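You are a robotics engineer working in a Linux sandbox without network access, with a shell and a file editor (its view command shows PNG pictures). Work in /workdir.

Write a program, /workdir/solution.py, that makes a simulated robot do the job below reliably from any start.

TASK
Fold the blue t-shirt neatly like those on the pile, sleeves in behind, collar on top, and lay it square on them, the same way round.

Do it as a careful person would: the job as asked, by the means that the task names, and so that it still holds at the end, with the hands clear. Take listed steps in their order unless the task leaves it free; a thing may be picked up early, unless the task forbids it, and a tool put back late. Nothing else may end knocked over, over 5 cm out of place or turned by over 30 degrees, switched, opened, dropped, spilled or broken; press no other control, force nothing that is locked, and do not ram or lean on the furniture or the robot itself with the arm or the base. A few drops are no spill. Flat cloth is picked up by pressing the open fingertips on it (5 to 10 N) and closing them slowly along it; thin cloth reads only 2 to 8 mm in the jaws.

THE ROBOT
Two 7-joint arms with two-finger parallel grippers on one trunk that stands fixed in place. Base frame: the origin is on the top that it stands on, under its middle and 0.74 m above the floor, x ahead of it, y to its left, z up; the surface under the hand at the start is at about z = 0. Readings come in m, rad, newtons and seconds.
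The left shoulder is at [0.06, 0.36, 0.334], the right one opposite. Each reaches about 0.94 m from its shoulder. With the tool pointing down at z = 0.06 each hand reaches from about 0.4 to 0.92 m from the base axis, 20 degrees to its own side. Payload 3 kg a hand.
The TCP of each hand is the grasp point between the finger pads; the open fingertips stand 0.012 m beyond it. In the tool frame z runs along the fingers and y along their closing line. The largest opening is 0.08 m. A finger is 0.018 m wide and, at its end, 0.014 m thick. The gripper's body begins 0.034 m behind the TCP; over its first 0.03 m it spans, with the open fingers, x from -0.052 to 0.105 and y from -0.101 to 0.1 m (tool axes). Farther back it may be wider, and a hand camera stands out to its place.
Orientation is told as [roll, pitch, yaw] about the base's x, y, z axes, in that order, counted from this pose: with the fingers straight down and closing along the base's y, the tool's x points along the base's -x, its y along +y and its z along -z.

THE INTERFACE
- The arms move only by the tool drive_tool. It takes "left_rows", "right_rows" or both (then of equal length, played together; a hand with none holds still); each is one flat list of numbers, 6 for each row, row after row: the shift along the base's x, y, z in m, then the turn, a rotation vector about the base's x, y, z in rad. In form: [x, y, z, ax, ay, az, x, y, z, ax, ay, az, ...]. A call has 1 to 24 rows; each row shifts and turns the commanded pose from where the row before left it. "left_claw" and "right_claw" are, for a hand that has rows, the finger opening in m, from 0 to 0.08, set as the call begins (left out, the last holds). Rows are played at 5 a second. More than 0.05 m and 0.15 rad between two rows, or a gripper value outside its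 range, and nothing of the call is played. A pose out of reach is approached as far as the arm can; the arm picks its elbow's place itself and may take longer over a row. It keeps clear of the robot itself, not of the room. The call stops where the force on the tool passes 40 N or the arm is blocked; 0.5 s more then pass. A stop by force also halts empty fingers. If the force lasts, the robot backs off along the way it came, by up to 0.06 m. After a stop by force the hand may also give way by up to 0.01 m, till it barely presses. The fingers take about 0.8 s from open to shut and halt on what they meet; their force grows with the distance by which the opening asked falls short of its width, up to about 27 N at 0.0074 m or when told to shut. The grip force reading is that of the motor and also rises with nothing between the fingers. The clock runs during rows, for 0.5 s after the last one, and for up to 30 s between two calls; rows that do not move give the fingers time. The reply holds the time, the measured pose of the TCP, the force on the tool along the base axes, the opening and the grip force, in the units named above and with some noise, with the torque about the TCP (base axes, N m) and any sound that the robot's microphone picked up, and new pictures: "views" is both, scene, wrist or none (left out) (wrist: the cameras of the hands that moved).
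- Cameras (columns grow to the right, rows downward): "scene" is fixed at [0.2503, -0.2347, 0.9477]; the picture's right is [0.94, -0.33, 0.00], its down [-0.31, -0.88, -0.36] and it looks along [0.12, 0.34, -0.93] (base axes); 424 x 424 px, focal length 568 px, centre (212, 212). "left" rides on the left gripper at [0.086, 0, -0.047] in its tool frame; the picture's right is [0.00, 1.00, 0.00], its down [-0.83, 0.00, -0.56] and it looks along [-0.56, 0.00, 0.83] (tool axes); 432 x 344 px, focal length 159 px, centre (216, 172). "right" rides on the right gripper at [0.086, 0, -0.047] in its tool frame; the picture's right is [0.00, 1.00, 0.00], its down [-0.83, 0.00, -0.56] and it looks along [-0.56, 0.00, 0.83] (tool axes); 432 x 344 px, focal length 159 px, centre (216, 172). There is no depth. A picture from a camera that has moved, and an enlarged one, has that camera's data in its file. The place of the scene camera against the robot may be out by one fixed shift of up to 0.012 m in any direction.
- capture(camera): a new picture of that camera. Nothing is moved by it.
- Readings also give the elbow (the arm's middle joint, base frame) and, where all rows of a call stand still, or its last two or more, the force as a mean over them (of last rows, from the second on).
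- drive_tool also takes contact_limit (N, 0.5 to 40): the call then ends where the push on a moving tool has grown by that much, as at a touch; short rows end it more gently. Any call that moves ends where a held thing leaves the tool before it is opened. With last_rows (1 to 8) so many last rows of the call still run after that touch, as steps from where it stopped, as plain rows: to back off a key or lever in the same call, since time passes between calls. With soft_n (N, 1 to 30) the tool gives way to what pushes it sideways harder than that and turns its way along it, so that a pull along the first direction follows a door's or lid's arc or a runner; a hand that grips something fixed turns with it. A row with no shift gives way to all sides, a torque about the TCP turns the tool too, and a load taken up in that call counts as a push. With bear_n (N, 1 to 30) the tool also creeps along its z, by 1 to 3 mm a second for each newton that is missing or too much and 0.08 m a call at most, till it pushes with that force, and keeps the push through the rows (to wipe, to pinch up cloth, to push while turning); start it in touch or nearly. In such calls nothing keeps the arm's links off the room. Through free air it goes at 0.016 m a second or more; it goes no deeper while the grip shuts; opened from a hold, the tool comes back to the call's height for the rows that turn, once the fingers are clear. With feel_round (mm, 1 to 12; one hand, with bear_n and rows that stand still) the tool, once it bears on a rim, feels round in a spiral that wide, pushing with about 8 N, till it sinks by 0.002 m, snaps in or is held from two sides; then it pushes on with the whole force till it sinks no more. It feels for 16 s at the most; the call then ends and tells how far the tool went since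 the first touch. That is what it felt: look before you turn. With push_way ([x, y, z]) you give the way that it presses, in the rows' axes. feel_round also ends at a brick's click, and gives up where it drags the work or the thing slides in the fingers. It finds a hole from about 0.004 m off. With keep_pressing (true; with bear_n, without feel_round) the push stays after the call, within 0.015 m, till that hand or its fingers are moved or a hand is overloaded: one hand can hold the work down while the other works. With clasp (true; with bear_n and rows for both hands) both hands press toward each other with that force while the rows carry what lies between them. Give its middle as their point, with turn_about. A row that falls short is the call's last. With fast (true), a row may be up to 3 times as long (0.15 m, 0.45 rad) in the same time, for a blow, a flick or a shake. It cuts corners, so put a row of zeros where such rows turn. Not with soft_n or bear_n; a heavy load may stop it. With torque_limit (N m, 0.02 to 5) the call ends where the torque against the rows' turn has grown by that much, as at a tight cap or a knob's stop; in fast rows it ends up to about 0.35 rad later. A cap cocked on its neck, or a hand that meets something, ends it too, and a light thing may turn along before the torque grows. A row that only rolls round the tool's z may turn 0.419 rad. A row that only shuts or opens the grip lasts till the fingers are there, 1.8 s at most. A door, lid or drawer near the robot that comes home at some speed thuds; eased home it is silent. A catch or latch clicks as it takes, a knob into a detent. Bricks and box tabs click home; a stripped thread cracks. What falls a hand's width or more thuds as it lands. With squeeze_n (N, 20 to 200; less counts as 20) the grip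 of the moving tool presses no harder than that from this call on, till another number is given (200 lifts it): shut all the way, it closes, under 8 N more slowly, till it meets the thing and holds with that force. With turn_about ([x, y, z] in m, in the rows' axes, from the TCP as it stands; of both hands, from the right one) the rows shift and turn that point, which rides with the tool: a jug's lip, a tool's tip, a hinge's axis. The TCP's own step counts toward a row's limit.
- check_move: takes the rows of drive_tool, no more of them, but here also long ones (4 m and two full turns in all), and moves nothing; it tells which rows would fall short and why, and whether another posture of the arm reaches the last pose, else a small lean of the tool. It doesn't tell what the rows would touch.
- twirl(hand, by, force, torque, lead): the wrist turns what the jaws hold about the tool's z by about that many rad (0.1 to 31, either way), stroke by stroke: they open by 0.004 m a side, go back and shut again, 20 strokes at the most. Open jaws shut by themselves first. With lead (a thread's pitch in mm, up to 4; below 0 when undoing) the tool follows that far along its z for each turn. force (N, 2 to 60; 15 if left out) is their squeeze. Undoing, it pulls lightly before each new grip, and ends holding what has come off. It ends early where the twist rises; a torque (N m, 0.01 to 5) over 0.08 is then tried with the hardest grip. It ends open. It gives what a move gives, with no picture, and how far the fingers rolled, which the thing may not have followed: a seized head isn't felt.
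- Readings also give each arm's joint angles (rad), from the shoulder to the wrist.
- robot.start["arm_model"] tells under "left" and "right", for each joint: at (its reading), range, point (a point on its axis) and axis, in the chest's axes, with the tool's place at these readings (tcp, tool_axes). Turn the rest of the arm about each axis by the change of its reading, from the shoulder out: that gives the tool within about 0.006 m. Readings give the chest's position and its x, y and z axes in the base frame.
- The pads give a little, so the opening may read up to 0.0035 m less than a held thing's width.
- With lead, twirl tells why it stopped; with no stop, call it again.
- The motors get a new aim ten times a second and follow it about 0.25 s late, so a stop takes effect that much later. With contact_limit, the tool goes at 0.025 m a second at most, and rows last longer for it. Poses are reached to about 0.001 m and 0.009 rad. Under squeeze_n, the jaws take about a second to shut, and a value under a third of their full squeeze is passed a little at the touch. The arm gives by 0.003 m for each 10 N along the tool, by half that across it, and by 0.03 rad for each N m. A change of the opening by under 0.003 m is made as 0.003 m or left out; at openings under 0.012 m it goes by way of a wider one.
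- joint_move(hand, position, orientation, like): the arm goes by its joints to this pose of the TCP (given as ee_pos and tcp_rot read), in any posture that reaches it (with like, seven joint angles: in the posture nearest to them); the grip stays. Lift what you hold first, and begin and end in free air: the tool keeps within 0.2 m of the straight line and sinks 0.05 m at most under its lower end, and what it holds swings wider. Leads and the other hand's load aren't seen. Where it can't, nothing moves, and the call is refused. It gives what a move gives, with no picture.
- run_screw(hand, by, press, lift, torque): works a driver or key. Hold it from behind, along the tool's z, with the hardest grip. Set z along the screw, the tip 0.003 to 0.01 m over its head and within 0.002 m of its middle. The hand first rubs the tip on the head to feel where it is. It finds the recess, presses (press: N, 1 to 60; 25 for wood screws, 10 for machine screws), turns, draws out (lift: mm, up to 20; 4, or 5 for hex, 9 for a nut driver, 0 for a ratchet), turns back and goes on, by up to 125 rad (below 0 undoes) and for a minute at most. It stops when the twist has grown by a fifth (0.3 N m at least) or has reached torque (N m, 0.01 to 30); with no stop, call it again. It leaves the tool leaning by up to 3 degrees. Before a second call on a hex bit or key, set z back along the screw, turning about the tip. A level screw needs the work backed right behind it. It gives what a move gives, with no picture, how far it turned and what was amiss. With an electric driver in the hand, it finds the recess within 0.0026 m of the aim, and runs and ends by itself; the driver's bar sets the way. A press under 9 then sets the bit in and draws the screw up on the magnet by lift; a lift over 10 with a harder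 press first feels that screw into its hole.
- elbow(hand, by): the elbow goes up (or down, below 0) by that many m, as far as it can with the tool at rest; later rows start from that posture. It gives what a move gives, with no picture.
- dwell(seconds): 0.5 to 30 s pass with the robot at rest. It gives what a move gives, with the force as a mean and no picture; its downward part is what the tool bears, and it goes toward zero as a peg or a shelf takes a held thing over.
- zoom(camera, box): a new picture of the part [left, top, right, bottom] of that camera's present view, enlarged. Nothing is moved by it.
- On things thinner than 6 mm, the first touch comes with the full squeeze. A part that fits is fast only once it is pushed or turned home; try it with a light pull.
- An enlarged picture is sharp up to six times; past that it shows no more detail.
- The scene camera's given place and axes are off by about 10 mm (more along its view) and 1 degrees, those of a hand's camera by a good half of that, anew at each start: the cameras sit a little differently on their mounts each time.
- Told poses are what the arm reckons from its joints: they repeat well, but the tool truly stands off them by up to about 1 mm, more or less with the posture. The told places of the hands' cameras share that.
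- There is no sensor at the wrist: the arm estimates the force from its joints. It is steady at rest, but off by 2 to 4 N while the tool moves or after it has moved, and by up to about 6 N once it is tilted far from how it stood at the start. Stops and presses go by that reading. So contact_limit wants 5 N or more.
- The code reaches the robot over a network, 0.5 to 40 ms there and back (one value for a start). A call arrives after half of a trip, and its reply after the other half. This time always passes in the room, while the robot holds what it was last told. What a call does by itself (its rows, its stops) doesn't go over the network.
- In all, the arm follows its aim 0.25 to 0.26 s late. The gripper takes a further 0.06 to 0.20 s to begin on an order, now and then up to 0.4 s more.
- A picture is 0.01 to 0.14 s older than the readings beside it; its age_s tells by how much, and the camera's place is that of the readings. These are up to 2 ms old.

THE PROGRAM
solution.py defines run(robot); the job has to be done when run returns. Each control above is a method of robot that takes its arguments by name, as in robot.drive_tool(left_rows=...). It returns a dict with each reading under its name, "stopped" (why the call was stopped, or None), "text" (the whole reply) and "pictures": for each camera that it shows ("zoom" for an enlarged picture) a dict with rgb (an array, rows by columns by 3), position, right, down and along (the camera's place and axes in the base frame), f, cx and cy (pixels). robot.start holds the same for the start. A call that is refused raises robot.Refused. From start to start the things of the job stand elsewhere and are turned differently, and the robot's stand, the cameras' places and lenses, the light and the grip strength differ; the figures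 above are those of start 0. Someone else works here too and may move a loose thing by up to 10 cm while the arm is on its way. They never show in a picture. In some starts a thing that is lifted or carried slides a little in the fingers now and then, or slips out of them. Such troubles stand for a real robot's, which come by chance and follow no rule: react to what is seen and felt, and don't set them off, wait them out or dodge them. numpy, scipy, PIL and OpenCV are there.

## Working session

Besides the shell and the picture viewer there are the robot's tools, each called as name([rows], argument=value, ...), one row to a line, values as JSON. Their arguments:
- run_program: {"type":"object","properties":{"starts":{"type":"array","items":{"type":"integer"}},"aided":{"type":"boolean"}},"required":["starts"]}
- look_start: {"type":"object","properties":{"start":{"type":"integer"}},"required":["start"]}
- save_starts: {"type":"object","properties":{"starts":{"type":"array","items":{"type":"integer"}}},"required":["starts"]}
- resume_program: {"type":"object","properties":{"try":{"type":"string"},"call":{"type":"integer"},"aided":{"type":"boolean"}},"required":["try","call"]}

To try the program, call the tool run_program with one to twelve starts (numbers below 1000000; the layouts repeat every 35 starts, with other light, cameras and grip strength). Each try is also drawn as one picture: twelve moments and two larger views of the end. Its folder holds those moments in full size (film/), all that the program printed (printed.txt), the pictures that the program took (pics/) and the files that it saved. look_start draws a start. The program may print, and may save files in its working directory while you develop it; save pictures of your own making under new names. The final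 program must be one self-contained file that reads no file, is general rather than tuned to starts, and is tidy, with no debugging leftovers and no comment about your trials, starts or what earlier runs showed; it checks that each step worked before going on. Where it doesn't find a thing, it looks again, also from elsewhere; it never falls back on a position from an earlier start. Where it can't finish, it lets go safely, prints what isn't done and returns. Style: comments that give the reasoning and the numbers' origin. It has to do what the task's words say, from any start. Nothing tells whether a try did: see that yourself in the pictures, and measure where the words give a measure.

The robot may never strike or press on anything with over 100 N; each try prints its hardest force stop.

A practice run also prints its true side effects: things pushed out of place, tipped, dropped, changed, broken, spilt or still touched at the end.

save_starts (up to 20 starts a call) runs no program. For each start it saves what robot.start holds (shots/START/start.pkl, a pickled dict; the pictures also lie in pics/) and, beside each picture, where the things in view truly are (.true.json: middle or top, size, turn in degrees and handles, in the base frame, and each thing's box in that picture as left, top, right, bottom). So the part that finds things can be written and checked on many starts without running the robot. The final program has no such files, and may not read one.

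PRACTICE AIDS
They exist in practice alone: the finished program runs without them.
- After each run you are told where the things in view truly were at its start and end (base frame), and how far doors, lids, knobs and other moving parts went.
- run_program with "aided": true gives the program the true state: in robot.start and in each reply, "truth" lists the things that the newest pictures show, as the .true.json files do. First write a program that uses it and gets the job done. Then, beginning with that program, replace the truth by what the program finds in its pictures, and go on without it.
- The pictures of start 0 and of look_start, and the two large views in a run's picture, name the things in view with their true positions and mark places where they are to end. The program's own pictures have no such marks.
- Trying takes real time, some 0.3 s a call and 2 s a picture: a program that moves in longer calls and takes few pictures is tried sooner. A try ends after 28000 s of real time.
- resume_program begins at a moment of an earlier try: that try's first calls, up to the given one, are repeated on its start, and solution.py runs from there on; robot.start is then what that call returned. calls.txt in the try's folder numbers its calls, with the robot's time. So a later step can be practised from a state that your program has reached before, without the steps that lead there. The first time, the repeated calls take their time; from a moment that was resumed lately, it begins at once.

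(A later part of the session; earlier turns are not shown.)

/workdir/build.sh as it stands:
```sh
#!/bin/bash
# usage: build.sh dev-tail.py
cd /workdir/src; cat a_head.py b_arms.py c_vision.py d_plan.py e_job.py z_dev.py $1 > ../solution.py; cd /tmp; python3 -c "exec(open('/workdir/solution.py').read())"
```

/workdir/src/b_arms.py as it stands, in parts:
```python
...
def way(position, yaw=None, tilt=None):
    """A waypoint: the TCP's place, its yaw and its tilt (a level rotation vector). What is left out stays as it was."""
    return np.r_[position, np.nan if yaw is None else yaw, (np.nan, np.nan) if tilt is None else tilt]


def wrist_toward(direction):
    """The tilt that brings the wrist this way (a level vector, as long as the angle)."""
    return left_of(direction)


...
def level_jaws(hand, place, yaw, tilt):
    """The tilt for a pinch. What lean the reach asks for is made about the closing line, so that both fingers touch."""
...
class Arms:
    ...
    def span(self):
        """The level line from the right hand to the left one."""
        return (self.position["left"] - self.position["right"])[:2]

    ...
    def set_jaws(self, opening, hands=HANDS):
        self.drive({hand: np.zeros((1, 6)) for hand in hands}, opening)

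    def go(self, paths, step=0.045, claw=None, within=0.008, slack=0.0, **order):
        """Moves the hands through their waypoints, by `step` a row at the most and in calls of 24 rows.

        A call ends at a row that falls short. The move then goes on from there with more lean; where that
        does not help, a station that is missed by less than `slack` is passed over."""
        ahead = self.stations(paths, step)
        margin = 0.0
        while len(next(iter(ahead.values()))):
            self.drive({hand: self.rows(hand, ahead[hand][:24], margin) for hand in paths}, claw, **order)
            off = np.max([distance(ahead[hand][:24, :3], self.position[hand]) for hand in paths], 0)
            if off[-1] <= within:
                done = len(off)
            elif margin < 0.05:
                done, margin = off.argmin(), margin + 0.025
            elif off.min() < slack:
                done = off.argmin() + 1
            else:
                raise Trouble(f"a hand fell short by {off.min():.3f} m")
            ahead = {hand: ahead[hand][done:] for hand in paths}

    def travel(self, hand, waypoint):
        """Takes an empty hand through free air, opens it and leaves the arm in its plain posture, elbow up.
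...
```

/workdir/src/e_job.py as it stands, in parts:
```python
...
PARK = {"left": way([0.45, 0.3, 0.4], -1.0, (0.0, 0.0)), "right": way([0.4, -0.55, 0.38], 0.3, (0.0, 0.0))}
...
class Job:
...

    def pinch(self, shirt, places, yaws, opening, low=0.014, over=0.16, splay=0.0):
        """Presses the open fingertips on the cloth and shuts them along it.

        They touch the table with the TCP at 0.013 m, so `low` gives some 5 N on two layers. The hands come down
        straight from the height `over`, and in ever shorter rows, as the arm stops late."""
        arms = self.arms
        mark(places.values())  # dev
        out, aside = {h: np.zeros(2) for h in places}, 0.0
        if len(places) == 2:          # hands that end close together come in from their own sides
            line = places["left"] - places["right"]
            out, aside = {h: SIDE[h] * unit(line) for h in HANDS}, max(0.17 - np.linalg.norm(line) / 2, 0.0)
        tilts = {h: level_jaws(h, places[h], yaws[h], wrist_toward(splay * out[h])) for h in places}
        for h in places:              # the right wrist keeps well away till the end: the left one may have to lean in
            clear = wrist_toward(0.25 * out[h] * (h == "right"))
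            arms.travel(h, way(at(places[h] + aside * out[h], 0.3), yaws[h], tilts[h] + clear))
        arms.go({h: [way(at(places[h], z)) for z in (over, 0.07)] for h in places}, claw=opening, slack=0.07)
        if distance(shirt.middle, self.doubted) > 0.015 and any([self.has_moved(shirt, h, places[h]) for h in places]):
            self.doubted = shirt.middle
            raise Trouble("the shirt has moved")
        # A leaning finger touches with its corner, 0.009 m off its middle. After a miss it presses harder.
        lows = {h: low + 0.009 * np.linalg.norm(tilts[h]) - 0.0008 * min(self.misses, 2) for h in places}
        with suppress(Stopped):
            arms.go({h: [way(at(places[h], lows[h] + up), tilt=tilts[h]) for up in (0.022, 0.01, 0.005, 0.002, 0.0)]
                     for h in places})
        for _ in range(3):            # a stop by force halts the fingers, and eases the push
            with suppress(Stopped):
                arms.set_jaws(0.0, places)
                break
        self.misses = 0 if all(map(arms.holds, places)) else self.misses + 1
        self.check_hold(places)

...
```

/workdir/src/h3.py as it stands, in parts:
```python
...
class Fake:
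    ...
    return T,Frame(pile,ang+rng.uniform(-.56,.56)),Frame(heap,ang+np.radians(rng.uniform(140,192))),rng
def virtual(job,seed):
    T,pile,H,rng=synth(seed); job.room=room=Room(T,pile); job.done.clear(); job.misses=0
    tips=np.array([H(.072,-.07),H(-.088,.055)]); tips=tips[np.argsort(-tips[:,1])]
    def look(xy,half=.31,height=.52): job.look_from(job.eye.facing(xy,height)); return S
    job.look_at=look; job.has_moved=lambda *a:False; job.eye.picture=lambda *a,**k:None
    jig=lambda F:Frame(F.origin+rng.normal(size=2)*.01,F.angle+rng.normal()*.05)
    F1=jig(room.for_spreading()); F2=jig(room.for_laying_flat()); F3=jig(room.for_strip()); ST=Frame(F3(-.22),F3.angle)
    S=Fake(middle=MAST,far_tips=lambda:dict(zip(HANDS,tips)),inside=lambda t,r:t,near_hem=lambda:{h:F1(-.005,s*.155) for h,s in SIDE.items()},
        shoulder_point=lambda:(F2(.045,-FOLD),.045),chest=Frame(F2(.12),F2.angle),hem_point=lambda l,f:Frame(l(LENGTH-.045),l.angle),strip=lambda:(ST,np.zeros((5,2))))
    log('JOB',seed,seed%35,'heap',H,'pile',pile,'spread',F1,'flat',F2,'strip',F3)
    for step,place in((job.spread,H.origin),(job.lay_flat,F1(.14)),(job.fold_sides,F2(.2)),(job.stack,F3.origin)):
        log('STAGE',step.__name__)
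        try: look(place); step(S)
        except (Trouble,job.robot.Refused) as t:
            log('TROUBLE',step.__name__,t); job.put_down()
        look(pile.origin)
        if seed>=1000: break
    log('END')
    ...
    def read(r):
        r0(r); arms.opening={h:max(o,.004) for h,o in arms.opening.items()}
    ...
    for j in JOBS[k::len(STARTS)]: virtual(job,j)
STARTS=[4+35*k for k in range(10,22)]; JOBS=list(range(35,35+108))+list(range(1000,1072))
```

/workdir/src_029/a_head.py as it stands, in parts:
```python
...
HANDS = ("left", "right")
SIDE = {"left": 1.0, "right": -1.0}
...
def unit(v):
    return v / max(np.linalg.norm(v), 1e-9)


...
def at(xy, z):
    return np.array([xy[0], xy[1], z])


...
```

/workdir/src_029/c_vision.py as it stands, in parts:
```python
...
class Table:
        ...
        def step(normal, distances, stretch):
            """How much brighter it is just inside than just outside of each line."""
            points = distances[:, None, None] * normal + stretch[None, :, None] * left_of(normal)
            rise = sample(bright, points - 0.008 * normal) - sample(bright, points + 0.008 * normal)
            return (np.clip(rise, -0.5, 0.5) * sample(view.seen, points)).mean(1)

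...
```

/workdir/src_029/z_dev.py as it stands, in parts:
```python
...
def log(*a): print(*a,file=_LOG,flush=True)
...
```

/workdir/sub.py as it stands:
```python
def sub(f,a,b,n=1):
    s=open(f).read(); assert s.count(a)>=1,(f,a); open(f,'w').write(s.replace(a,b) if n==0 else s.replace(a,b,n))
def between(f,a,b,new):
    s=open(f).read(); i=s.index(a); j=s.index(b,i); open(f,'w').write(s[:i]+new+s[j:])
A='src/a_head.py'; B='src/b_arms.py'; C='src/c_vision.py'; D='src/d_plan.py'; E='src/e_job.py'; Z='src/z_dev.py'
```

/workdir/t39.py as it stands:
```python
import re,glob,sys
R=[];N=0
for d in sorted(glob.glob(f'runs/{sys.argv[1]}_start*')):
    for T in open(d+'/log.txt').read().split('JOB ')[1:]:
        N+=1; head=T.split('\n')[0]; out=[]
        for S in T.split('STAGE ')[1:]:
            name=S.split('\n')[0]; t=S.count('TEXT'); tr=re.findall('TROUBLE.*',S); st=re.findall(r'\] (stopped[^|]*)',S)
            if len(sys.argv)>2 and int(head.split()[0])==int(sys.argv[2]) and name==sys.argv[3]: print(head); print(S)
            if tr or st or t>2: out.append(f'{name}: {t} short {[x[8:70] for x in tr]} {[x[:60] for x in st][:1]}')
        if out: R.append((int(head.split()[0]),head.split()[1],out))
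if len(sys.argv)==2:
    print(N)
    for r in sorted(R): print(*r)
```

run_program(starts=[354,389,424,459,494,529,564,599,634,669,704,739], aided=true)

```text
start 354: the program ran to its end; ended at 1752 s after 998 calls; force stops 0; side effects: tee on the floor; picture: runs/031_start354/film.png
truly, at the start (base frame, m): blue t-shirt middle [0.381, 0.13, 0.035], its own corners (two of the hem, then the upper outer ends) [[0.455, 0.147, 0.002], [0.39, 0.127, 0.001], [0.307, 0.207, 0.001], [0.458, 0.064, 0.001]], the middle of its top edge [0.289, 0.13, 0.002], 21% lying open; folded blue t-shirt middle [0.438, 0.498, 0.037], turned 87.0 degrees; folded blue t-shirt middle [0.429, 0.51, 0.016], turned 84.0 degrees; t-shirt board middle [0.432, 0.502, 0.003], turned 85.0 degrees
truly, at the end (base frame, m): blue t-shirt middle [0.42, -0.678, -0.725], its own corners (two of the hem, then the upper outer ends) [[0.517, -0.793, -0.734], [0.588, -0.596, -0.737], [0.556, -0.555, -0.737], [0.25, -0.866, -0.738]], the middle of its top edge [0.385, -0.681, -0.739], 42% lying open; folded blue t-shirt middle [0.438, 0.498, 0.037], turned 87.0 degrees; folded blue t-shirt middle [0.429, 0.51, 0.016], turned 84.0 degrees; t-shirt board middle [0.432, 0.502, 0.003], turned 85.0 degrees

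start 389: the program ran to its end; ended at 1756 s after 1005 calls; force stops 0; side effects: tee on the floor; picture: runs/031_start389/film.png
truly, at the start (base frame, m): blue t-shirt middle [0.381, 0.13, 0.035], its own corners (two of the hem, then the upper outer ends) [[0.455, 0.147, 0.002], [0.39, 0.127, 0.001], [0.307, 0.207, 0.001], [0.458, 0.064, 0.001]], the middle of its top edge [0.289, 0.13, 0.002], 21% lying open; folded blue t-shirt middle [0.438, 0.498, 0.037], turned 87.0 degrees; folded blue t-shirt middle [0.429, 0.51, 0.016], turned 84.0 degrees; t-shirt board middle [0.432, 0.502, 0.003], turned 85.0 degrees
truly, at the end (base frame, m): blue t-shirt middle [0.443, -0.693, -0.725], its own corners (two of the hem, then the upper outer ends) [[0.527, -0.826, -0.726], [0.605, -0.682, -0.732], [0.565, -0.542, -0.739], [0.255, -0.829, -0.739]], the middle of its top edge [0.463, -0.717, -0.736], 44% lying open

start 424: the program ran to its end; ended at 1787 s after 992 calls; force stops 0; side effects: tee on the floor; picture: runs/031_start424/film.png
truly, at the start (base frame, m): blue t-shirt middle [0.381, 0.13, 0.035], its own corners (two of the hem, then the upper outer ends) [[0.455, 0.147, 0.002], [0.39, 0.127, 0.001], [0.307, 0.207, 0.001], [0.458, 0.065, 0.001]], the middle of its top edge [0.289, 0.13, 0.002], 21% lying open; folded blue t-shirt middle [0.438, 0.498, 0.037], turned 87.0 degrees; folded blue t-shirt middle [0.428, 0.51, 0.016], turned 84.0 degrees; t-shirt board middle [0.432, 0.502, 0.003], turned 85.0 degrees
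truly, at the end (base frame, m): blue t-shirt middle [0.461, -0.671, -0.722], its own corners (two of the hem, then the upper outer ends) [[0.471, -0.767, -0.738], [0.522, -0.702, -0.738], [0.589, -0.522, -0.739], [0.252, -0.781, -0.738]], the middle of its top edge [0.413, -0.648, -0.738], 36% lying open

start 459: the program ran to its end; ended at 1748 s after 996 calls; force stops 0; side effects: tee on the floor; picture: runs/031_start459/film.png
truly, at the start (base frame, m): blue t-shirt middle [0.381, 0.13, 0.035], its own corners (two of the hem, then the upper outer ends) [[0.455, 0.147, 0.002], [0.39, 0.127, 0.001], [0.307, 0.207, 0.001], [0.458, 0.065, 0.001]], the middle of its top edge [0.289, 0.13, 0.002], 21% lying open; folded blue t-shirt middle [0.438, 0.498, 0.037], turned 87.0 degrees; folded blue t-shirt middle [0.428, 0.51, 0.016], turned 84.0 degrees; t-shirt board middle [0.432, 0.502, 0.003], turned 85.0 degrees
truly, at the end (base frame, m): blue t-shirt middle [0.488, -0.72, -0.723], its own corners (two of the hem, then the upper outer ends) [[0.621, -0.747, -0.726], [0.576, -0.642, -0.738], [0.512, -0.553, -0.739], [0.452, -0.956, -0.739]], the middle of its top edge [0.473, -0.746, -0.738], 39% lying open

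start 494: the program ran to its end; ended at 1756 s after 995 calls; force stops 0; side effects: tee on the floor; picture: runs/031_start494/film.png
truly, at the start (base frame, m): blue t-shirt middle [0.381, 0.13, 0.035], its own corners (two of the hem, then the upper outer ends) [[0.455, 0.147, 0.002], [0.39, 0.127, 0.001], [0.307, 0.207, 0.001], [0.458, 0.065, 0.001]], the middle of its top edge [0.289, 0.13, 0.002], 21% lying open; folded blue t-shirt middle [0.438, 0.498, 0.037], turned 87.0 degrees; folded blue t-shirt middle [0.428, 0.51, 0.016], turned 84.0 degrees; t-shirt board middle [0.432, 0.502, 0.003], turned 85.0 degrees
truly, at the end (base frame, m): blue t-shirt middle [0.486, -0.689, -0.723], its own corners (two of the hem, then the upper outer ends) [[0.6, -0.74, -0.738], [0.57, -0.6, -0.737], [0.511, -0.513, -0.739], [0.417, -0.921, -0.739]], the middle of its top edge [0.468, -0.71, -0.735], 36% lying open; folded blue t-shirt middle [0.438, 0.498, 0.037], turned 87.0 degrees

start 529: the program ran to its end; ended at 1783 s after 999 calls; force stops 0; side effects: tee on the floor; picture: runs/031_start529/film.png
truly, at the start (base frame, m): blue t-shirt middle [0.381, 0.13, 0.035], its own corners (two of the hem, then the upper outer ends) [[0.455, 0.147, 0.002], [0.39, 0.127, 0.001], [0.307, 0.207, 0.001], [0.458, 0.064, 0.001]], the middle of its top edge [0.289, 0.13, 0.002], 21% lying open; folded blue t-shirt middle [0.438, 0.498, 0.037], turned 87.0 degrees; t-shirt board middle [0.432, 0.502, 0.003], turned 85.0 degrees
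truly, at the end (base frame, m): blue t-shirt middle [0.453, -0.681, -0.724], its own corners (two of the hem, then the upper outer ends) [[0.549, -0.758, -0.738], [0.611, -0.63, -0.738], [0.534, -0.518, -0.739], [0.3, -0.869, -0.739]], the middle of its top edge [0.428, -0.689, -0.738], 39% lying open; folded blue t-shirt middle [0.438, 0.498, 0.037], turned 87.0 degrees; folded blue t-shirt middle [0.429, 0.51, 0.016], turned 84.0 degrees

start 564: the program ran to its end; ended at 1754 s after 993 calls; force stops 0; side effects: tee on the floor; picture: runs/031_start564/film.png
truly, at the start (base frame, m): blue t-shirt middle [0.381, 0.13, 0.035], its own corners (two of the hem, then the upper outer ends) [[0.455, 0.147, 0.002], [0.39, 0.127, 0.001], [0.307, 0.207, 0.001], [0.458, 0.065, 0.001]], the middle of its top edge [0.289, 0.13, 0.002], 21% lying open; folded blue t-shirt middle [0.438, 0.498, 0.037], turned 87.0 degrees; t-shirt board middle [0.432, 0.502, 0.003], turned 85.0 degrees
truly, at the end (base frame, m): blue t-shirt middle [0.499, -0.767, -0.724], its own corners (two of the hem, then the upper outer ends) [[0.6, -0.869, -0.724], [0.678, -0.674, -0.738], [0.618, -0.695, -0.739], [0.308, -0.907, -0.739]], the middle of its top edge [0.455, -0.762, -0.738], 41% lying open; folded blue t-shirt middle [0.438, 0.498, 0.037], turned 87.0 degrees; folded blue t-shirt middle [0.428, 0.51, 0.016], turned 84.0 degrees

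start 599: the program ran to its end; ended at 1794 s after 1011 calls; force stops 0; side effects: tee on the floor; picture: runs/031_start599/film.png
truly, at the start (base frame, m): blue t-shirt middle [0.381, 0.13, 0.035], its own corners (two of the hem, then the upper outer ends) [[0.455, 0.147, 0.002], [0.39, 0.127, 0.001], [0.307, 0.207, 0.001], [0.458, 0.064, 0.001]], the middle of its top edge [0.289, 0.13, 0.002], 21% lying open; folded blue t-shirt middle [0.438, 0.498, 0.037], turned 87.0 degrees; folded blue t-shirt middle [0.429, 0.51, 0.016], turned 84.0 degrees; t-shirt board middle [0.432, 0.502, 0.003], turned 85.0 degrees
truly, at the end (base frame, m): blue t-shirt middle [0.492, -0.831, -0.723], its own corners (two of the hem, then the upper outer ends) [[0.595, -0.886, -0.738], [0.592, -0.683, -0.739], [0.571, -0.744, -0.739], [0.373, -1.041, -0.738]], the middle of its top edge [0.465, -0.858, -0.738], 36% lying open; folded blue t-shirt middle [0.438, 0.498, 0.037], turned 87.0 degrees; folded blue t-shirt middle [0.429, 0.51, 0.016], turned 84.0 degrees

start 634: the program ran to its end; ended at 1759 s after 997 calls; force stops 0; side effects: tee on the floor; picture: runs/031_start634/film.png
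truly, at the start (base frame, m): blue t-shirt middle [0.381, 0.13, 0.035], its own corners (two of the hem, then the upper outer ends) [[0.455, 0.147, 0.002], [0.39, 0.127, 0.001], [0.307, 0.207, 0.001], [0.458, 0.064, 0.001]], the middle of its top edge [0.289, 0.13, 0.002], 21% lying open; folded blue t-shirt middle [0.438, 0.498, 0.037], turned 87.0 degrees; folded blue t-shirt middle [0.429, 0.51, 0.016], turned 84.0 degrees; t-shirt board middle [0.432, 0.502, 0.003], turned 85.0 degrees
truly, at the end (base frame, m): blue t-shirt middle [0.441, -0.696, -0.723], its own corners (two of the hem, then the upper outer ends) [[0.517, -0.785, -0.723], [0.574, -0.681, -0.738], [0.553, -0.549, -0.739], [0.249, -0.848, -0.739]], the middle of its top edge [0.402, -0.681, -0.731], 37% lying open; folded blue t-shirt middle [0.438, 0.498, 0.037], turned 87.0 degrees; folded blue t-shirt middle [0.429, 0.51, 0.016], turned 84.0 degrees; t-shirt board middle [0.432, 0.502, 0.003], turned 85.0 degrees

start 669: the program ran to its end; ended at 1757 s after 1002 calls; force stops 0; side effects: tee on the floor; picture: runs/031_start669/film.png
truly, at the start (base frame, m): blue t-shirt middle [0.381, 0.13, 0.035], its own corners (two of the hem, then the upper outer ends) [[0.455, 0.147, 0.002], [0.39, 0.127, 0.001], [0.307, 0.207, 0.001], [0.458, 0.064, 0.001]], the middle of its top edge [0.289, 0.13, 0.002], 21% lying open; folded blue t-shirt middle [0.438, 0.498, 0.037], turned 87.0 degrees; folded blue t-shirt middle [0.429, 0.51, 0.016], turned 84.0 degrees; t-shirt board middle [0.432, 0.502, 0.003], turned 85.0 degrees
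truly, at the end (base frame, m): blue t-shirt middle [0.44, -0.627, -0.724], its own corners (two of the hem, then the upper outer ends) [[0.49, -0.731, -0.738], [0.643, -0.631, -0.738], [0.583, -0.537, -0.739], [0.212, -0.722, -0.739]], the middle of its top edge [0.426, -0.673, -0.737], 40% lying open

start 704: the program ran to its end; ended at 1764 s after 1000 calls; force stops 0; side effects: tee on the floor; picture: runs/031_start704/film.png
truly, at the start (base frame, m): blue t-shirt middle [0.381, 0.13, 0.035], its own corners (two of the hem, then the upper outer ends) [[0.455, 0.147, 0.002], [0.39, 0.127, 0.001], [0.307, 0.207, 0.001], [0.458, 0.065, 0.001]], the middle of its top edge [0.289, 0.13, 0.002], 21% lying open; folded blue t-shirt middle [0.438, 0.498, 0.037], turned 87.0 degrees; folded blue t-shirt middle [0.428, 0.51, 0.016], turned 84.0 degrees; t-shirt board middle [0.432, 0.502, 0.003], turned 85.0 degrees
truly, at the end (base frame, m): blue t-shirt middle [0.46, -0.666, -0.724], its own corners (two of the hem, then the upper outer ends) [[0.5, -0.726, -0.738], [0.518, -0.634, -0.739], [0.579, -0.518, -0.739], [0.248, -0.778, -0.739]], the middle of its top edge [0.403, -0.634, -0.735], 38% lying open

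start 739: the program crashed; ended at 1775 s after 1004 calls; force stops 1, the hardest at 43 N; side effects: tee on the floor; picture: runs/031_start739/film.png
truly, at the start (base frame, m): blue t-shirt middle [0.381, 0.13, 0.035], its own corners (two of the hem, then the upper outer ends) [[0.455, 0.147, 0.002], [0.39, 0.127, 0.001], [0.307, 0.207, 0.001], [0.458, 0.064, 0.001]], the middle of its top edge [0.289, 0.13, 0.002], 21% lying open; folded blue t-shirt middle [0.438, 0.498, 0.037], turned 87.0 degrees; folded blue t-shirt middle [0.429, 0.51, 0.016], turned 84.0 degrees; t-shirt board middle [0.432, 0.502, 0.003], turned 85.0 degrees
truly, at the end (base frame, m): blue t-shirt middle [0.464, -0.803, -0.723], its own corners (two of the hem, then the upper outer ends) [[0.542, -0.883, -0.715], [0.568, -0.844, -0.738], [0.548, -0.688, -0.739], [0.294, -0.959, -0.737]], the middle of its top edge [0.417, -0.782, -0.73], 34% lying open; folded blue t-shirt middle [0.438, 0.498, 0.037], turned 87.0 degrees; t-shirt board middle [0.432, 0.502, 0.003], turned 85.0 degrees; folded blue t-shirt middle [0.429, 0.51, 0.016], turned 84.0 degrees
Traceback (most recent call last):
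  File "solution.py", line 1293, in run
    for j in JOBS[k::len(STARTS)]: virtual(job,j)
                                   ~~~~~~~^^^^^^^
  File "solution.py", line 1277, in virtual
    look(pile.origin)
    ~~~~^^^^^^^^^^^^^
  File "solution.py", line 1265, in look
    def look(xy,half=.31,height=.52): job.look_from(job.eye.facing(xy,height)); return S
                                      ~~~~~~~~~~~~~^^^^^^^^^^^^^^^^^^^^^^^^^^^
  File "solution.py", line 776, in look_from
    arms.travel("left", pose)
    ~~~~~~~~~~~^^^^^^^^^^^^^^
  File "solution.py", line 291, in travel
    self.go({hand: [waypoint]}, step=0.08, claw=0.08, within=0.1)
    ~~~~~~~^^^^^^^^^^^^^^^^^^^^^^^^^^^^^^^^^^^^^^^^^^^^^^^^^^^^^^
  File "solution.py", line 276, in go
    raise Trouble(f"a hand fell short by {off.min():.3f} m")
<run_path>.Trouble: a hand fell short by 0.059 m
```

```bash
cd /workdir; cp final_029.py solution.py; python3 t39.py 031 | cut -c1-220; for r in 030 031; do cat runs/${r}_*/log.txt | awk '/STAGE/{s=$2} /TEXT/{c[s]++} END{for(k in c) printf "%s %d; ", k, c[k]; print ""}'; done
```

```text
180
42 7 ["spread: 8 short ['spread a hand fell short by 0.042 m'] []"]
63 28 ["spread: 4 short ['spread a hand fell short by 0.058 m'] []"]
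66 31 ["spread: 4 short ['spread a hand fell short by 0.051 m'] []", "stack: 1 short ['detour'] []"]
74 4 ['stack: 4 short [] []']
88 18 ["spread: 10 short ['spread a hand fell short by 0.065 m'] []"]
97 27 ["stack: 6 short ['stack a hand fell short by 0.091 m'] []"]
101 31 ["spread: 4 short ['spread a hand fell short by 0.056 m'] []"]
108 3 ["spread: 4 short ['spread a hand fell short by 0.050 m'] []"]
132 27 ["spread: 0 short [] ['stopped in row 1 (left hand): the arm was blocked (arm near ']"]
136 31 ["spread: 6 short ['spread a hand fell short by 0.009 m'] []"]
1000 20 ["spread: 4 short ['spread a hand fell short by 0.052 m'] []"]
1002 22 ["spread: 4 short ['spread a hand fell short by 0.046 m'] []"]
1008 28 ['spread: 3 short [] []']
1009 29 ['spread: 4 short [] []']
1012 32 ["spread: 6 short ['spread a hand fell short by 0.046 m'] []"]
1015 0 ["spread: 3 short ['spread a hand fell short by 0.009 m'] []"]
1018 3 ["spread: 4 short ['spread a hand fell short by 0.047 m'] []"]
1021 6 ["spread: 3 short ['spread a hand fell short by 0.012 m'] []"]
1027 12 ["spread: 6 short ['spread a hand fell short by 0.011 m'] []"]
1033 18 ["spread: 6 short ['spread a hand fell short by 0.049 m'] []"]
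1040 25 ["spread: 6 short ['spread a hand fell short by 0.010 m'] []"]
1042 27 ["spread: 5 short ['spread a hand fell short by 0.043 m'] []"]
1047 32 ["spread: 3 short ['spread a hand fell short by 0.012 m'] []"]
1050 0 ["spread: 4 short ['spread a hand fell short by 0.050 m'] []"]
1058 8 ["spread: 4 short ['spread a hand fell short by 0.050 m'] []"]
1059 9 ["spread: 4 short ['spread a hand fell short by 0.045 m'] []"]
1066 16 ["spread: 6 short ['spread a hand fell short by 0.004 m'] []"]
1071 21 ["spread: 14 short ['spread a hand fell short by 0.067 m'] ['stopped (left hand): the force on the tool passed its limit ']"]
spread 25; lay_flat 4; stack 21; 
spread 151; lay_flat 5; stack 23; 
```

```bash
cd /workdir; cat > c.sh <<'EOF'
#!/bin/bash
python3 t39.py $1 $2 $3 | grep -v "^joint_move\|^$" | sed -E 's/F\[[^]]*\] o[0-9.]+//g; s/^\[ *[0-9]+ +[0-9.]+\]//; s/ \(1 is at the shoulder\)//; s/ +/ /g' | awk -v a=$4 -v b=$5 'NR==1{print substr($0,1,90)} NR>=a&&NR<=b' | cut -c1-200; echo
EOF
chmod +x c.sh; ./c.sh 031 63 spread 5 11; ./c.sh 031 42 spread 5 11; ./c.sh 031 88 spread 5 12; ./c.sh 031 136 spread 7 14; ./c.sh 031 1015 spread 7 12;  ./c.sh 031 1071 spread 3 12; cat runs/031_*/log.txt | grep TEXT | sed -E 's/row [0-9]+//g; s/short by.*//' | sort | uniq -c | sort -rn | head
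```

```text
63 28 heap (0.323, 0.098) at 191 deg pile (0.368, 0.395) at -6 deg spread (0.289, 0.013) a
 | l [0.177 0.183 0.299] y22 | r [ 0.4 -0.549 0.38 ] y17 # [ 0.4 -0.8 0.6 2.7 0.2 1.7 1. ] s-0.14 # [-0.5 -0.5 -0. 2.5 -0. 1.2 -0.8] s-0.01
 | l [0.177 0.183 0.3 ] y22 | r [ 0.4 -0.55 0.38] y17 # [ 0.4 -0.8 0.6 2.7 0.2 1.7 1. ] s-0.14 # [-0.5 -0.5 -0. 2.5 -0. 1.2 -0.8] s-0.01
 | l [0.177 0.183 0.3 ] y22 | r [0.481 0.031 0.3 ] y153 # [ 0.4 -0.8 0.6 2.7 0.2 1.7 1. ] s-0.14 # [ 0.7 0.2 -0. 1.9 0.2 1.2 -2.1] s-0.01
 | l [0.177 0.183 0.3 ] y22 | r [0.481 0.03 0.299] y153 # [ 0.4 -0.8 0.6 2.7 0.2 1.7 1. ] s-0.14 # [ 0.7 0.2 -0. 1.9 0.2 1.2 -2.1] s-0.01
 | l [0.239 0.153 0.071] y22 | r [0.421 0.062 0.071] y154 # [ 0.1 -0. 0.8 3. 0. 0.4 1.2] s-0.01 # [ 0.7 0.5 0.1 2.1 0.7 0.7 -2.5] s-0.03
 | l [0.238 0.152 0.014] y22 | r [0.42 0.063 0.015] y154 # [ 1.1 0.3 -0.5 2.9 -1. -0.2 2.1] s-0.00 # [ 1.1 0.6 -0.2 2.1 0.3 0.4 -2. ] s0.04
 | l [0.238 0.152 0.014] y22 | r [0.42 0.062 0.015] y154 # [ 1.1 0.3 -0.5 2.9 -1. -0.2 2.1] s-0.01 # [ 1.1 0.6 -0.2 2.2 0.3 0.4 -2. ] s0.04

42 7 heap (0.410, -0.219) at 190 deg pile (0.409, 0.157) at -27 deg spread (0.321, -0.283)
 | l [ 0.377 -0.165 0.468] y-59 | r [ 0.4 -0.551 0.38 ] y17 # [ 1. 0.2 0.1 1.4 -0. 1.6 0. ] s0.00 # [-0.5 -0.5 -0. 2.5 -0. 1.2 -0.8] s-0.01
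 | l [ 0.378 -0.165 0.469] y-59 | r [ 0.4 -0.55 0.38] y17 # [ 1. 0.2 0.1 1.4 -0. 1.6 0. ] s0.00 # [-0.5 -0.5 -0. 2.5 -0. 1.2 -0.8] s-0.01
 | l [ 0.267 -0.13 0.3 ] y20 | r [ 0.4 -0.55 0.38] y17 # [ 1.1 -0. 0.1 2.2 0. 1. 1.5] s-0.00 # [-0.5 -0.5 -0. 2.5 -0. 1.2 -0.8] s-0.01
 | l [ 0.267 -0.13 0.3 ] y20 | r [ 0.4 -0.551 0.38 ] y17 # [ 1.1 -0. 0.1 2.2 0. 1. 1.5] s-0.00 # [-0.5 -0.5 -0. 2.5 -0. 1.2 -0.8] s-0.01
 | l [ 0.267 -0.13 0.3 ] y20 | r [ 0.566 -0.291 0.3 ] y152 # [ 1.1 -0. 0.1 2.2 0. 1. 1.5] s-0.00 # [ 0.1 0. 0. 2.1 0.1 1.2 -2.6] s-0.00
 | l [ 0.267 -0.13 0.3 ] y20 | r [ 0.567 -0.291 0.3 ] y152 # [ 1.1 -0. 0.1 2.2 0. 1. 1.5] s-0.00 # [ 0.1 0. 0. 2.1 0.1 1.2 -2.6] s-0.00
 | l [ 0.328 -0.163 0.07 ] y20 | r [ 0.506 -0.259 0.07 ] y152 # [ 1.1 0.5 0. 2.1 -0. 0.5 1.5] s0.00 # [ 0.2 0.3 -0. 2.4 0.3 0.6 -2.7] s-0.00

88 18 heap (0.286, 0.141) at 146 deg pile (0.409, 0.478) at 10 deg spread (0.300, -0.005) 
 | l [0.244 0.304 0.3 ] y-23 | r [ 0.401 -0.549 0.381] y17 # [-0.3 -0.8 0.6 2.7 0.2 1.7 -0.5] s-0.14 # [-0.5 -0.5 -0. 2.5 -0. 1.2 -0.8] s-0.00
 | l [0.244 0.304 0.3 ] y-23 | r [ 0.401 -0.549 0.381] y17 # [-0.3 -0.8 0.6 2.7 0.2 1.7 -0.5] s-0.14 # [-0.5 -0.5 -0. 2.5 -0. 1.2 -0.8] s-0.00
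 | l [0.244 0.304 0.3 ] y-23 | r [ 0.35 -0.018 0.3 ] y108 # [-0.3 -0.8 0.6 2.7 0.2 1.7 -0.5] s-0.14 # [ 0.3 -0.4 0.5 2.5 0.5 0.9 -1.4] s0.06
 | l [0.244 0.304 0.3 ] y-23 | r [ 0.351 -0.019 0.3 ] y108 # [-0.3 -0.8 0.6 2.7 0.2 1.7 -0.5] s-0.14 # [ 0.3 -0.4 0.5 2.5 0.5 0.9 -1.4] s0.05
 | l [0.265 0.239 0.071] y-23 | r [0.329 0.047 0.071] y108 # [-0.7 -0.1 1.2 2.9 0.2 0.6 0. ] s-0.03 # [ 0.4 0.4 0.5 2.4 0.9 0.5 -1.9] s-0.08
 | l [0.266 0.24 0.014] y-23 | r [0.329 0.046 0.014] y108 # [ 0.1 0.3 0. 2.8 -2. 0. 1.8] s0.07 # [ 1.1 0.5 -0.1 2.4 0.1 0.3 -1. ] s0.02
 | l [0.266 0.24 0.014] y-23 | r [0.329 0.046 0.014] y108 # [ 0.1 0.3 0. 2.8 -2. 0. 1.8] s0.07 # [ 1.1 0.5 -0.1 2.4 0.1 0.3 -1. ] s0.02
 | l [0.266 0.238 0.033] y-23 | r [0.333 0.036 0.056] y108 # [ 1.3 0.7 -1. 2.7 -2. -0.6 2.1] s-0.11 # [ 0.7 0.4 0.3 2.4 0.6 0.5 -1.5] s-0.04

136 31 heap (0.246, 0.067) at 166 deg pile (0.326, 0.359) at 22 deg spread (0.257, -0.033)
 | l [0.15 0.206 0.3 ] y-3 | r [ 0.36 -0.06 0.3 ] y129 # [ 0.4 -0.8 0.6 2.7 0.2 1.8 0.6] s-0.14 # [ 0.4 -0.4 0.3 2.5 0.4 1. -1.8] s0.04
 | l [0.15 0.206 0.3 ] y-3 | r [ 0.361 -0.062 0.3 ] y128 # [ 0.4 -0.8 0.6 2.7 0.2 1.8 0.6] s-0.14 # [ 0.4 -0.4 0.3 2.5 0.4 1. -1.8] s0.04
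 | l [0.193 0.152 0.07 ] y-3 | r [ 0.319 -0.007 0.071] y128 # [ 0.1 -0. 0.9 2.9 0.1 0.6 0.9] s-0.01 # [ 0.7 0.3 0.1 2.5 1.3 0.6 -2.6] s-0.03
 | l [0.193 0.152 0.049] y-3 | r [ 0.318 -0.007 0.037] y128 # [ 0.1 0.1 0.9 3. -0.2 0.4 1.1] s0.02 # [ 0.8 0.4 0.2 2.6 0.6 0.2 -1.9] s-0.01
 TEXT ['left hand : row 1 (row 1: the arm would meet the other arm; short by 0.012 m and 0.07 rad)']
 | l [0.193 0.152 0.046] y-3 | r [ 0.318 -0.007 0.036] y128 # [ 0.1 0.1 0.8 3. -0.3 0.4 1.1] s0.03 # [ 0.8 0.4 0.2 2.6 0.6 0.2 -1.9] s-0.01
 TEXT ['left hand : row 1 (row 1: the arm would meet the other arm; short by 0.009 m and 0.035 rad)']
 | l [0.193 0.152 0.046] y-3 | r [ 0.319 -0.007 0.037] y128 # [ 0.1 0.1 0.8 3. -0.3 0.4 1.1] s0.03 # [ 0.8 0.4 0.2 2.6 0.6 0.2 -1.9] s-0.01

1015 0 heap (0.245, 0.087) at 102 deg pile (0.510, 0.203) at -76 deg spread (0.206, -0.022
 | l [0.33 0.234 0.3 ] y-67 | r [ 0.179 -0.071 0.299] y64 # [-0.2 -0.8 0.6 2.8 0.4 1.3 -1.1] s-0.15 # [ 0.5 -0.9 0.6 2.8 0.6 1.2 -0.4] s0.17
 | l [0.33 0.234 0.3 ] y-67 | r [ 0.178 -0.071 0.3 ] y64 # [-0.2 -0.8 0.6 2.8 0.4 1.3 -1.1] s-0.15 # [ 0.5 -0.9 0.6 2.8 0.6 1.2 -0.4] s0.17
 | l [0.299 0.172 0.069] y-67 | r [ 0.21 -0.01 0.07] y64 # [-0.7 -0.8 1.8 2.8 1.3 0.8 -1.4] s-0.24 # [ 0.5 0.3 0.8 2.9 0.6 -0.2 -0.5] s-0.04
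 | l [0.299 0.172 0.037] y-68 | r [ 0.208 -0.01 0.025] y64 # [-1.9 -0.2 2.9 2.9 1. 0.1 -1.3] s-0.06 # [ 1.4 0.3 -0.1 2.7 0.5 0.1 -0.3] s0.04
 TEXT ['left hand : row 2 (row 2: the arm would meet the other arm; short by 0.012 m and 0.0 rad)']
 | l [0.3 0.172 0.035] y-67 | r [ 0.209 -0.009 0.025] y64 # [-1.9 -0.2 2.8 2.9 0.9 0.1 -1.2] s-0.06 # [ 1.4 0.3 -0.2 2.7 0.5 0.1 -0.3] s0.04

1071 21 heap (0.237, 0.106) at 137 deg pile (0.486, 0.254) at -57 deg spread (0.185, -0.02
 | l [0.285 0.037 0.445] y-55 | r [ 0.4 -0.55 0.379] y17 # [ 0.9 -0.3 0. 2. 0. 1.8 -0. ] s-0.00 # [-0.4 -0.5 -0.1 2.5 -0. 1.2 -0.8] s-0.01
 | l [0.285 0.037 0.445] y-55 | r [ 0.401 -0.55 0.379] y17 # [ 0.9 -0.3 0. 2. 0. 1.8 -0. ] s-0.00 # [-0.4 -0.5 -0.1 2.5 -0. 1.2 -0.8] s-0.01
 | l [0.221 0.274 0.3 ] y-32 | r [ 0.401 -0.549 0.379] y17 # [-0.1 -0.8 0.5 2.7 0.2 1.8 -0.4] s-0.13 # [-0.4 -0.5 -0.1 2.5 -0. 1.2 -0.8] s-0.01
 | l [0.222 0.274 0.301] y-32 | r [ 0.4 -0.55 0.379] y17 # [-0.1 -0.8 0.5 2.7 0.2 1.8 -0.4] s-0.13 # [-0.4 -0.5 -0.1 2.5 -0. 1.2 -0.8] s-0.01
 | l [0.222 0.274 0.301] y-32 | r [ 0.274 -0.062 0.3 ] y99 # [-0.1 -0.8 0.5 2.7 0.2 1.8 -0.4] s-0.13 # [ 0.4 -0.7 0.5 2.8 0.7 1. -1.3] s0.12
 | l [0.222 0.274 0.301] y-32 | r [ 0.275 -0.062 0.3 ] y99 # [-0.1 -0.8 0.5 2.7 0.2 1.8 -0.4] s-0.13 # [ 0.4 -0.7 0.5 2.8 0.7 1. -1.3] s0.12
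 | l [0.231 0.206 0.069] y-32 | r [0.264 0.005 0.07 ] y99 # [-0.3 -0. 1.1 2.9 0.1 0.7 0.1] s-0.01 # [ 0.5 0.3 0.4 2.6 1.4 0.5 -2.1] s-0.05
 | l [0.233 0.206 0.037] y-32 | r [0.264 0.007 0.025] y99 # [-0.3 0.2 0.8 3. -0.5 0.3 0.5] s0.05 # [ 1.4 0.4 -0.2 2.6 0.4 0.2 -1. ] s0.04
 TEXT ["left hand : row 2 (row 2: the arm would meet the robot's body; short by 0.012 m and 0.227 rad)"]
 | l [0.232 0.206 0.015] y-32 | r [0.264 0.006 0.015] y99 # [ 0.4 0.3 -0. 2.9 -1.8 -0. 1.6] s0.06 # [ 1.3 0.4 -0.2 2.6 0.5 0.2 -1. ] s0.04

    105    TEXT ['left hand :  (: the arm would meet the other arm; 
     25    TEXT ["left hand :  (: the arm would meet the robot's body; 
     23    TEXT ['left hand :  (: joint 6, 7 at its end (1 is at the shoulder); 
     11    TEXT ['right hand :  (: the arm is stretched; 
      7    TEXT ['left hand :  (: joint 4 at its end (1 is at the shoulder); 
      6    TEXT ['left hand :  (: joint 5, 6 at its end (1 is at the shoulder); 
      1    TEXT ['right hand :  (: the arm would meet the other arm; 
      1    TEXT ['left hand :  (: joint 1 at its end (1 is at the shoulder); 
```

```bash
cd /workdir; cp src/h3.py /tmp/h3.py; cp src_029/{b_arms,e_job}.py src/; cat > e_tmp.py <<'EOF'
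from sub import *
sub(B,"within=0.008, slack=0.0, **order):","within=0.008, slack=0.0, margin=0.0, **order):")
sub(B,"        margin = 0.0\n        while","        while")
s=open('/tmp/h3.py').read()
s=s.replace("def virtual(job,seed):","""def pinch(self, shirt, places, yaws, opening, low=0.014, over=0.16, splay=0.0):
    arms=self.arms; line=places['left']-places['right']
    out,aside={h:SIDE[h]*unit(line) for h in HANDS},max(0.17-np.linalg.norm(line)/2,0.0)
    clear={h:wrist_toward(VAR['splay']*out[h]*(h=='right')) for h in HANDS}
    tilts={h:level_jaws(h,places[h],yaws[h],clear[h]*VAR['keep']) for h in places}
    first={h:way(at(places[h]+aside*out[h],0.3),yaws[h],tilts[h]+clear[h]*(1-VAR['keep'])) for h in places}
    log('PHASE approach')
    if VAR['travel']:
        for h in places: arms.travel(h,first[h])
    arms.go({h:[first[h],way(at(places[h],over)),way(at(places[h],0.07))] for h in places},step=0.09,claw=opening,slack=0.07)
    lows={h:low+0.009*np.linalg.norm(tilts[h]) for h in places}
    log('PHASE down')
    with suppress(Stopped): arms.go({h:[way(at(places[h],lows[h]+up),tilt=tilts[h]) for up in (0.022,0.01,0.005,0.002,0.0)] for h in places})
    arms.set_jaws(0.0,places)
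def lift(self,height,spread=0.0,shift=0.0):
    held,apart=self.arms.position,unit(self.arms.span()); log('PHASE lift')
    self.arms.go({h:[way(at(held[h][:2]+SIDE[h]*spread*apart+shift*VAR['shift']/.3,height))] for h in HANDS},slack=0.03,margin=VAR['margin'])
    log('PHASE carry')
Job.pinch=pinch; Job.lift=lift
VARS=[dict(splay=0,keep=0,travel=0,shift=.3,margin=0),dict(splay=.25,keep=1,travel=0,shift=.3,margin=0),dict(splay=.25,keep=1,travel=0,shift=.7,margin=-.1),
      dict(splay=.25,keep=1,travel=1,shift=.7,margin=0),dict(splay=.25,keep=1,travel=1,shift=.7,margin=-.1),dict(splay=.25,keep=0,travel=0,shift=.7,margin=-.1)]
VAR={}
def virtual(job,seed,var):
    VAR.update(VARS[var])""")
s=s.replace("log('JOB',seed,seed%35,","log('JOB',seed*10+var,(3,23,31,28,18,13,8,17)[seed%8],")
s=s.replace("        look(pile.origin)\n        if seed>=1000: break\n","        break\n")
s=s.replace("for j in JOBS[k::len(STARTS)]: virtual(job,j)","for j in JOBS[k::len(STARTS)]:\n        for v in range(len(VARS)): virtual(job,j,v)")
s=s.replace("JOBS=list(range(35,35+108))+list(range(1000,1072))","JOBS=list(range(1000,1072))")
s=s.replace("        try: look(place); step(S)","        try: job.arms.travel('right',PARK['right']); look(place); step(S)")
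open('src/h4.py','w').write(s)
EOF
python3 e_tmp.py; ./build.sh h4.py; cat > t40.py <<'EOF'
import re,glob,sys,collections as C
R=C.defaultdict(lambda:C.defaultdict(list)); N=C.Counter(); SH=C.defaultdict(C.Counter)
for d in sorted(glob.glob(f'runs/{sys.argv[1]}_start*')):
    for T in open(d+'/log.txt').read().split('JOB ')[1:]:
        k=int(T.split()[0]); v=k%10; N[v]+=1; ph='look'
        for l in T.split('\n'):
            if l.startswith('PHASE'): ph=l[6:]
            if 'TEXT' in l: SH[v][ph]+=1
            if '] stopped' in l: SH[v]['STOP '+ph]+=1
            if l.startswith('TROUBLE'): R[v][ph].append(k//10); break
for v in sorted(N): print(v,N[v],{p:sorted(x) for p,x in R[v].items()},'| shorts',dict(SH[v]))
EOF
```

```text
(no output)
```

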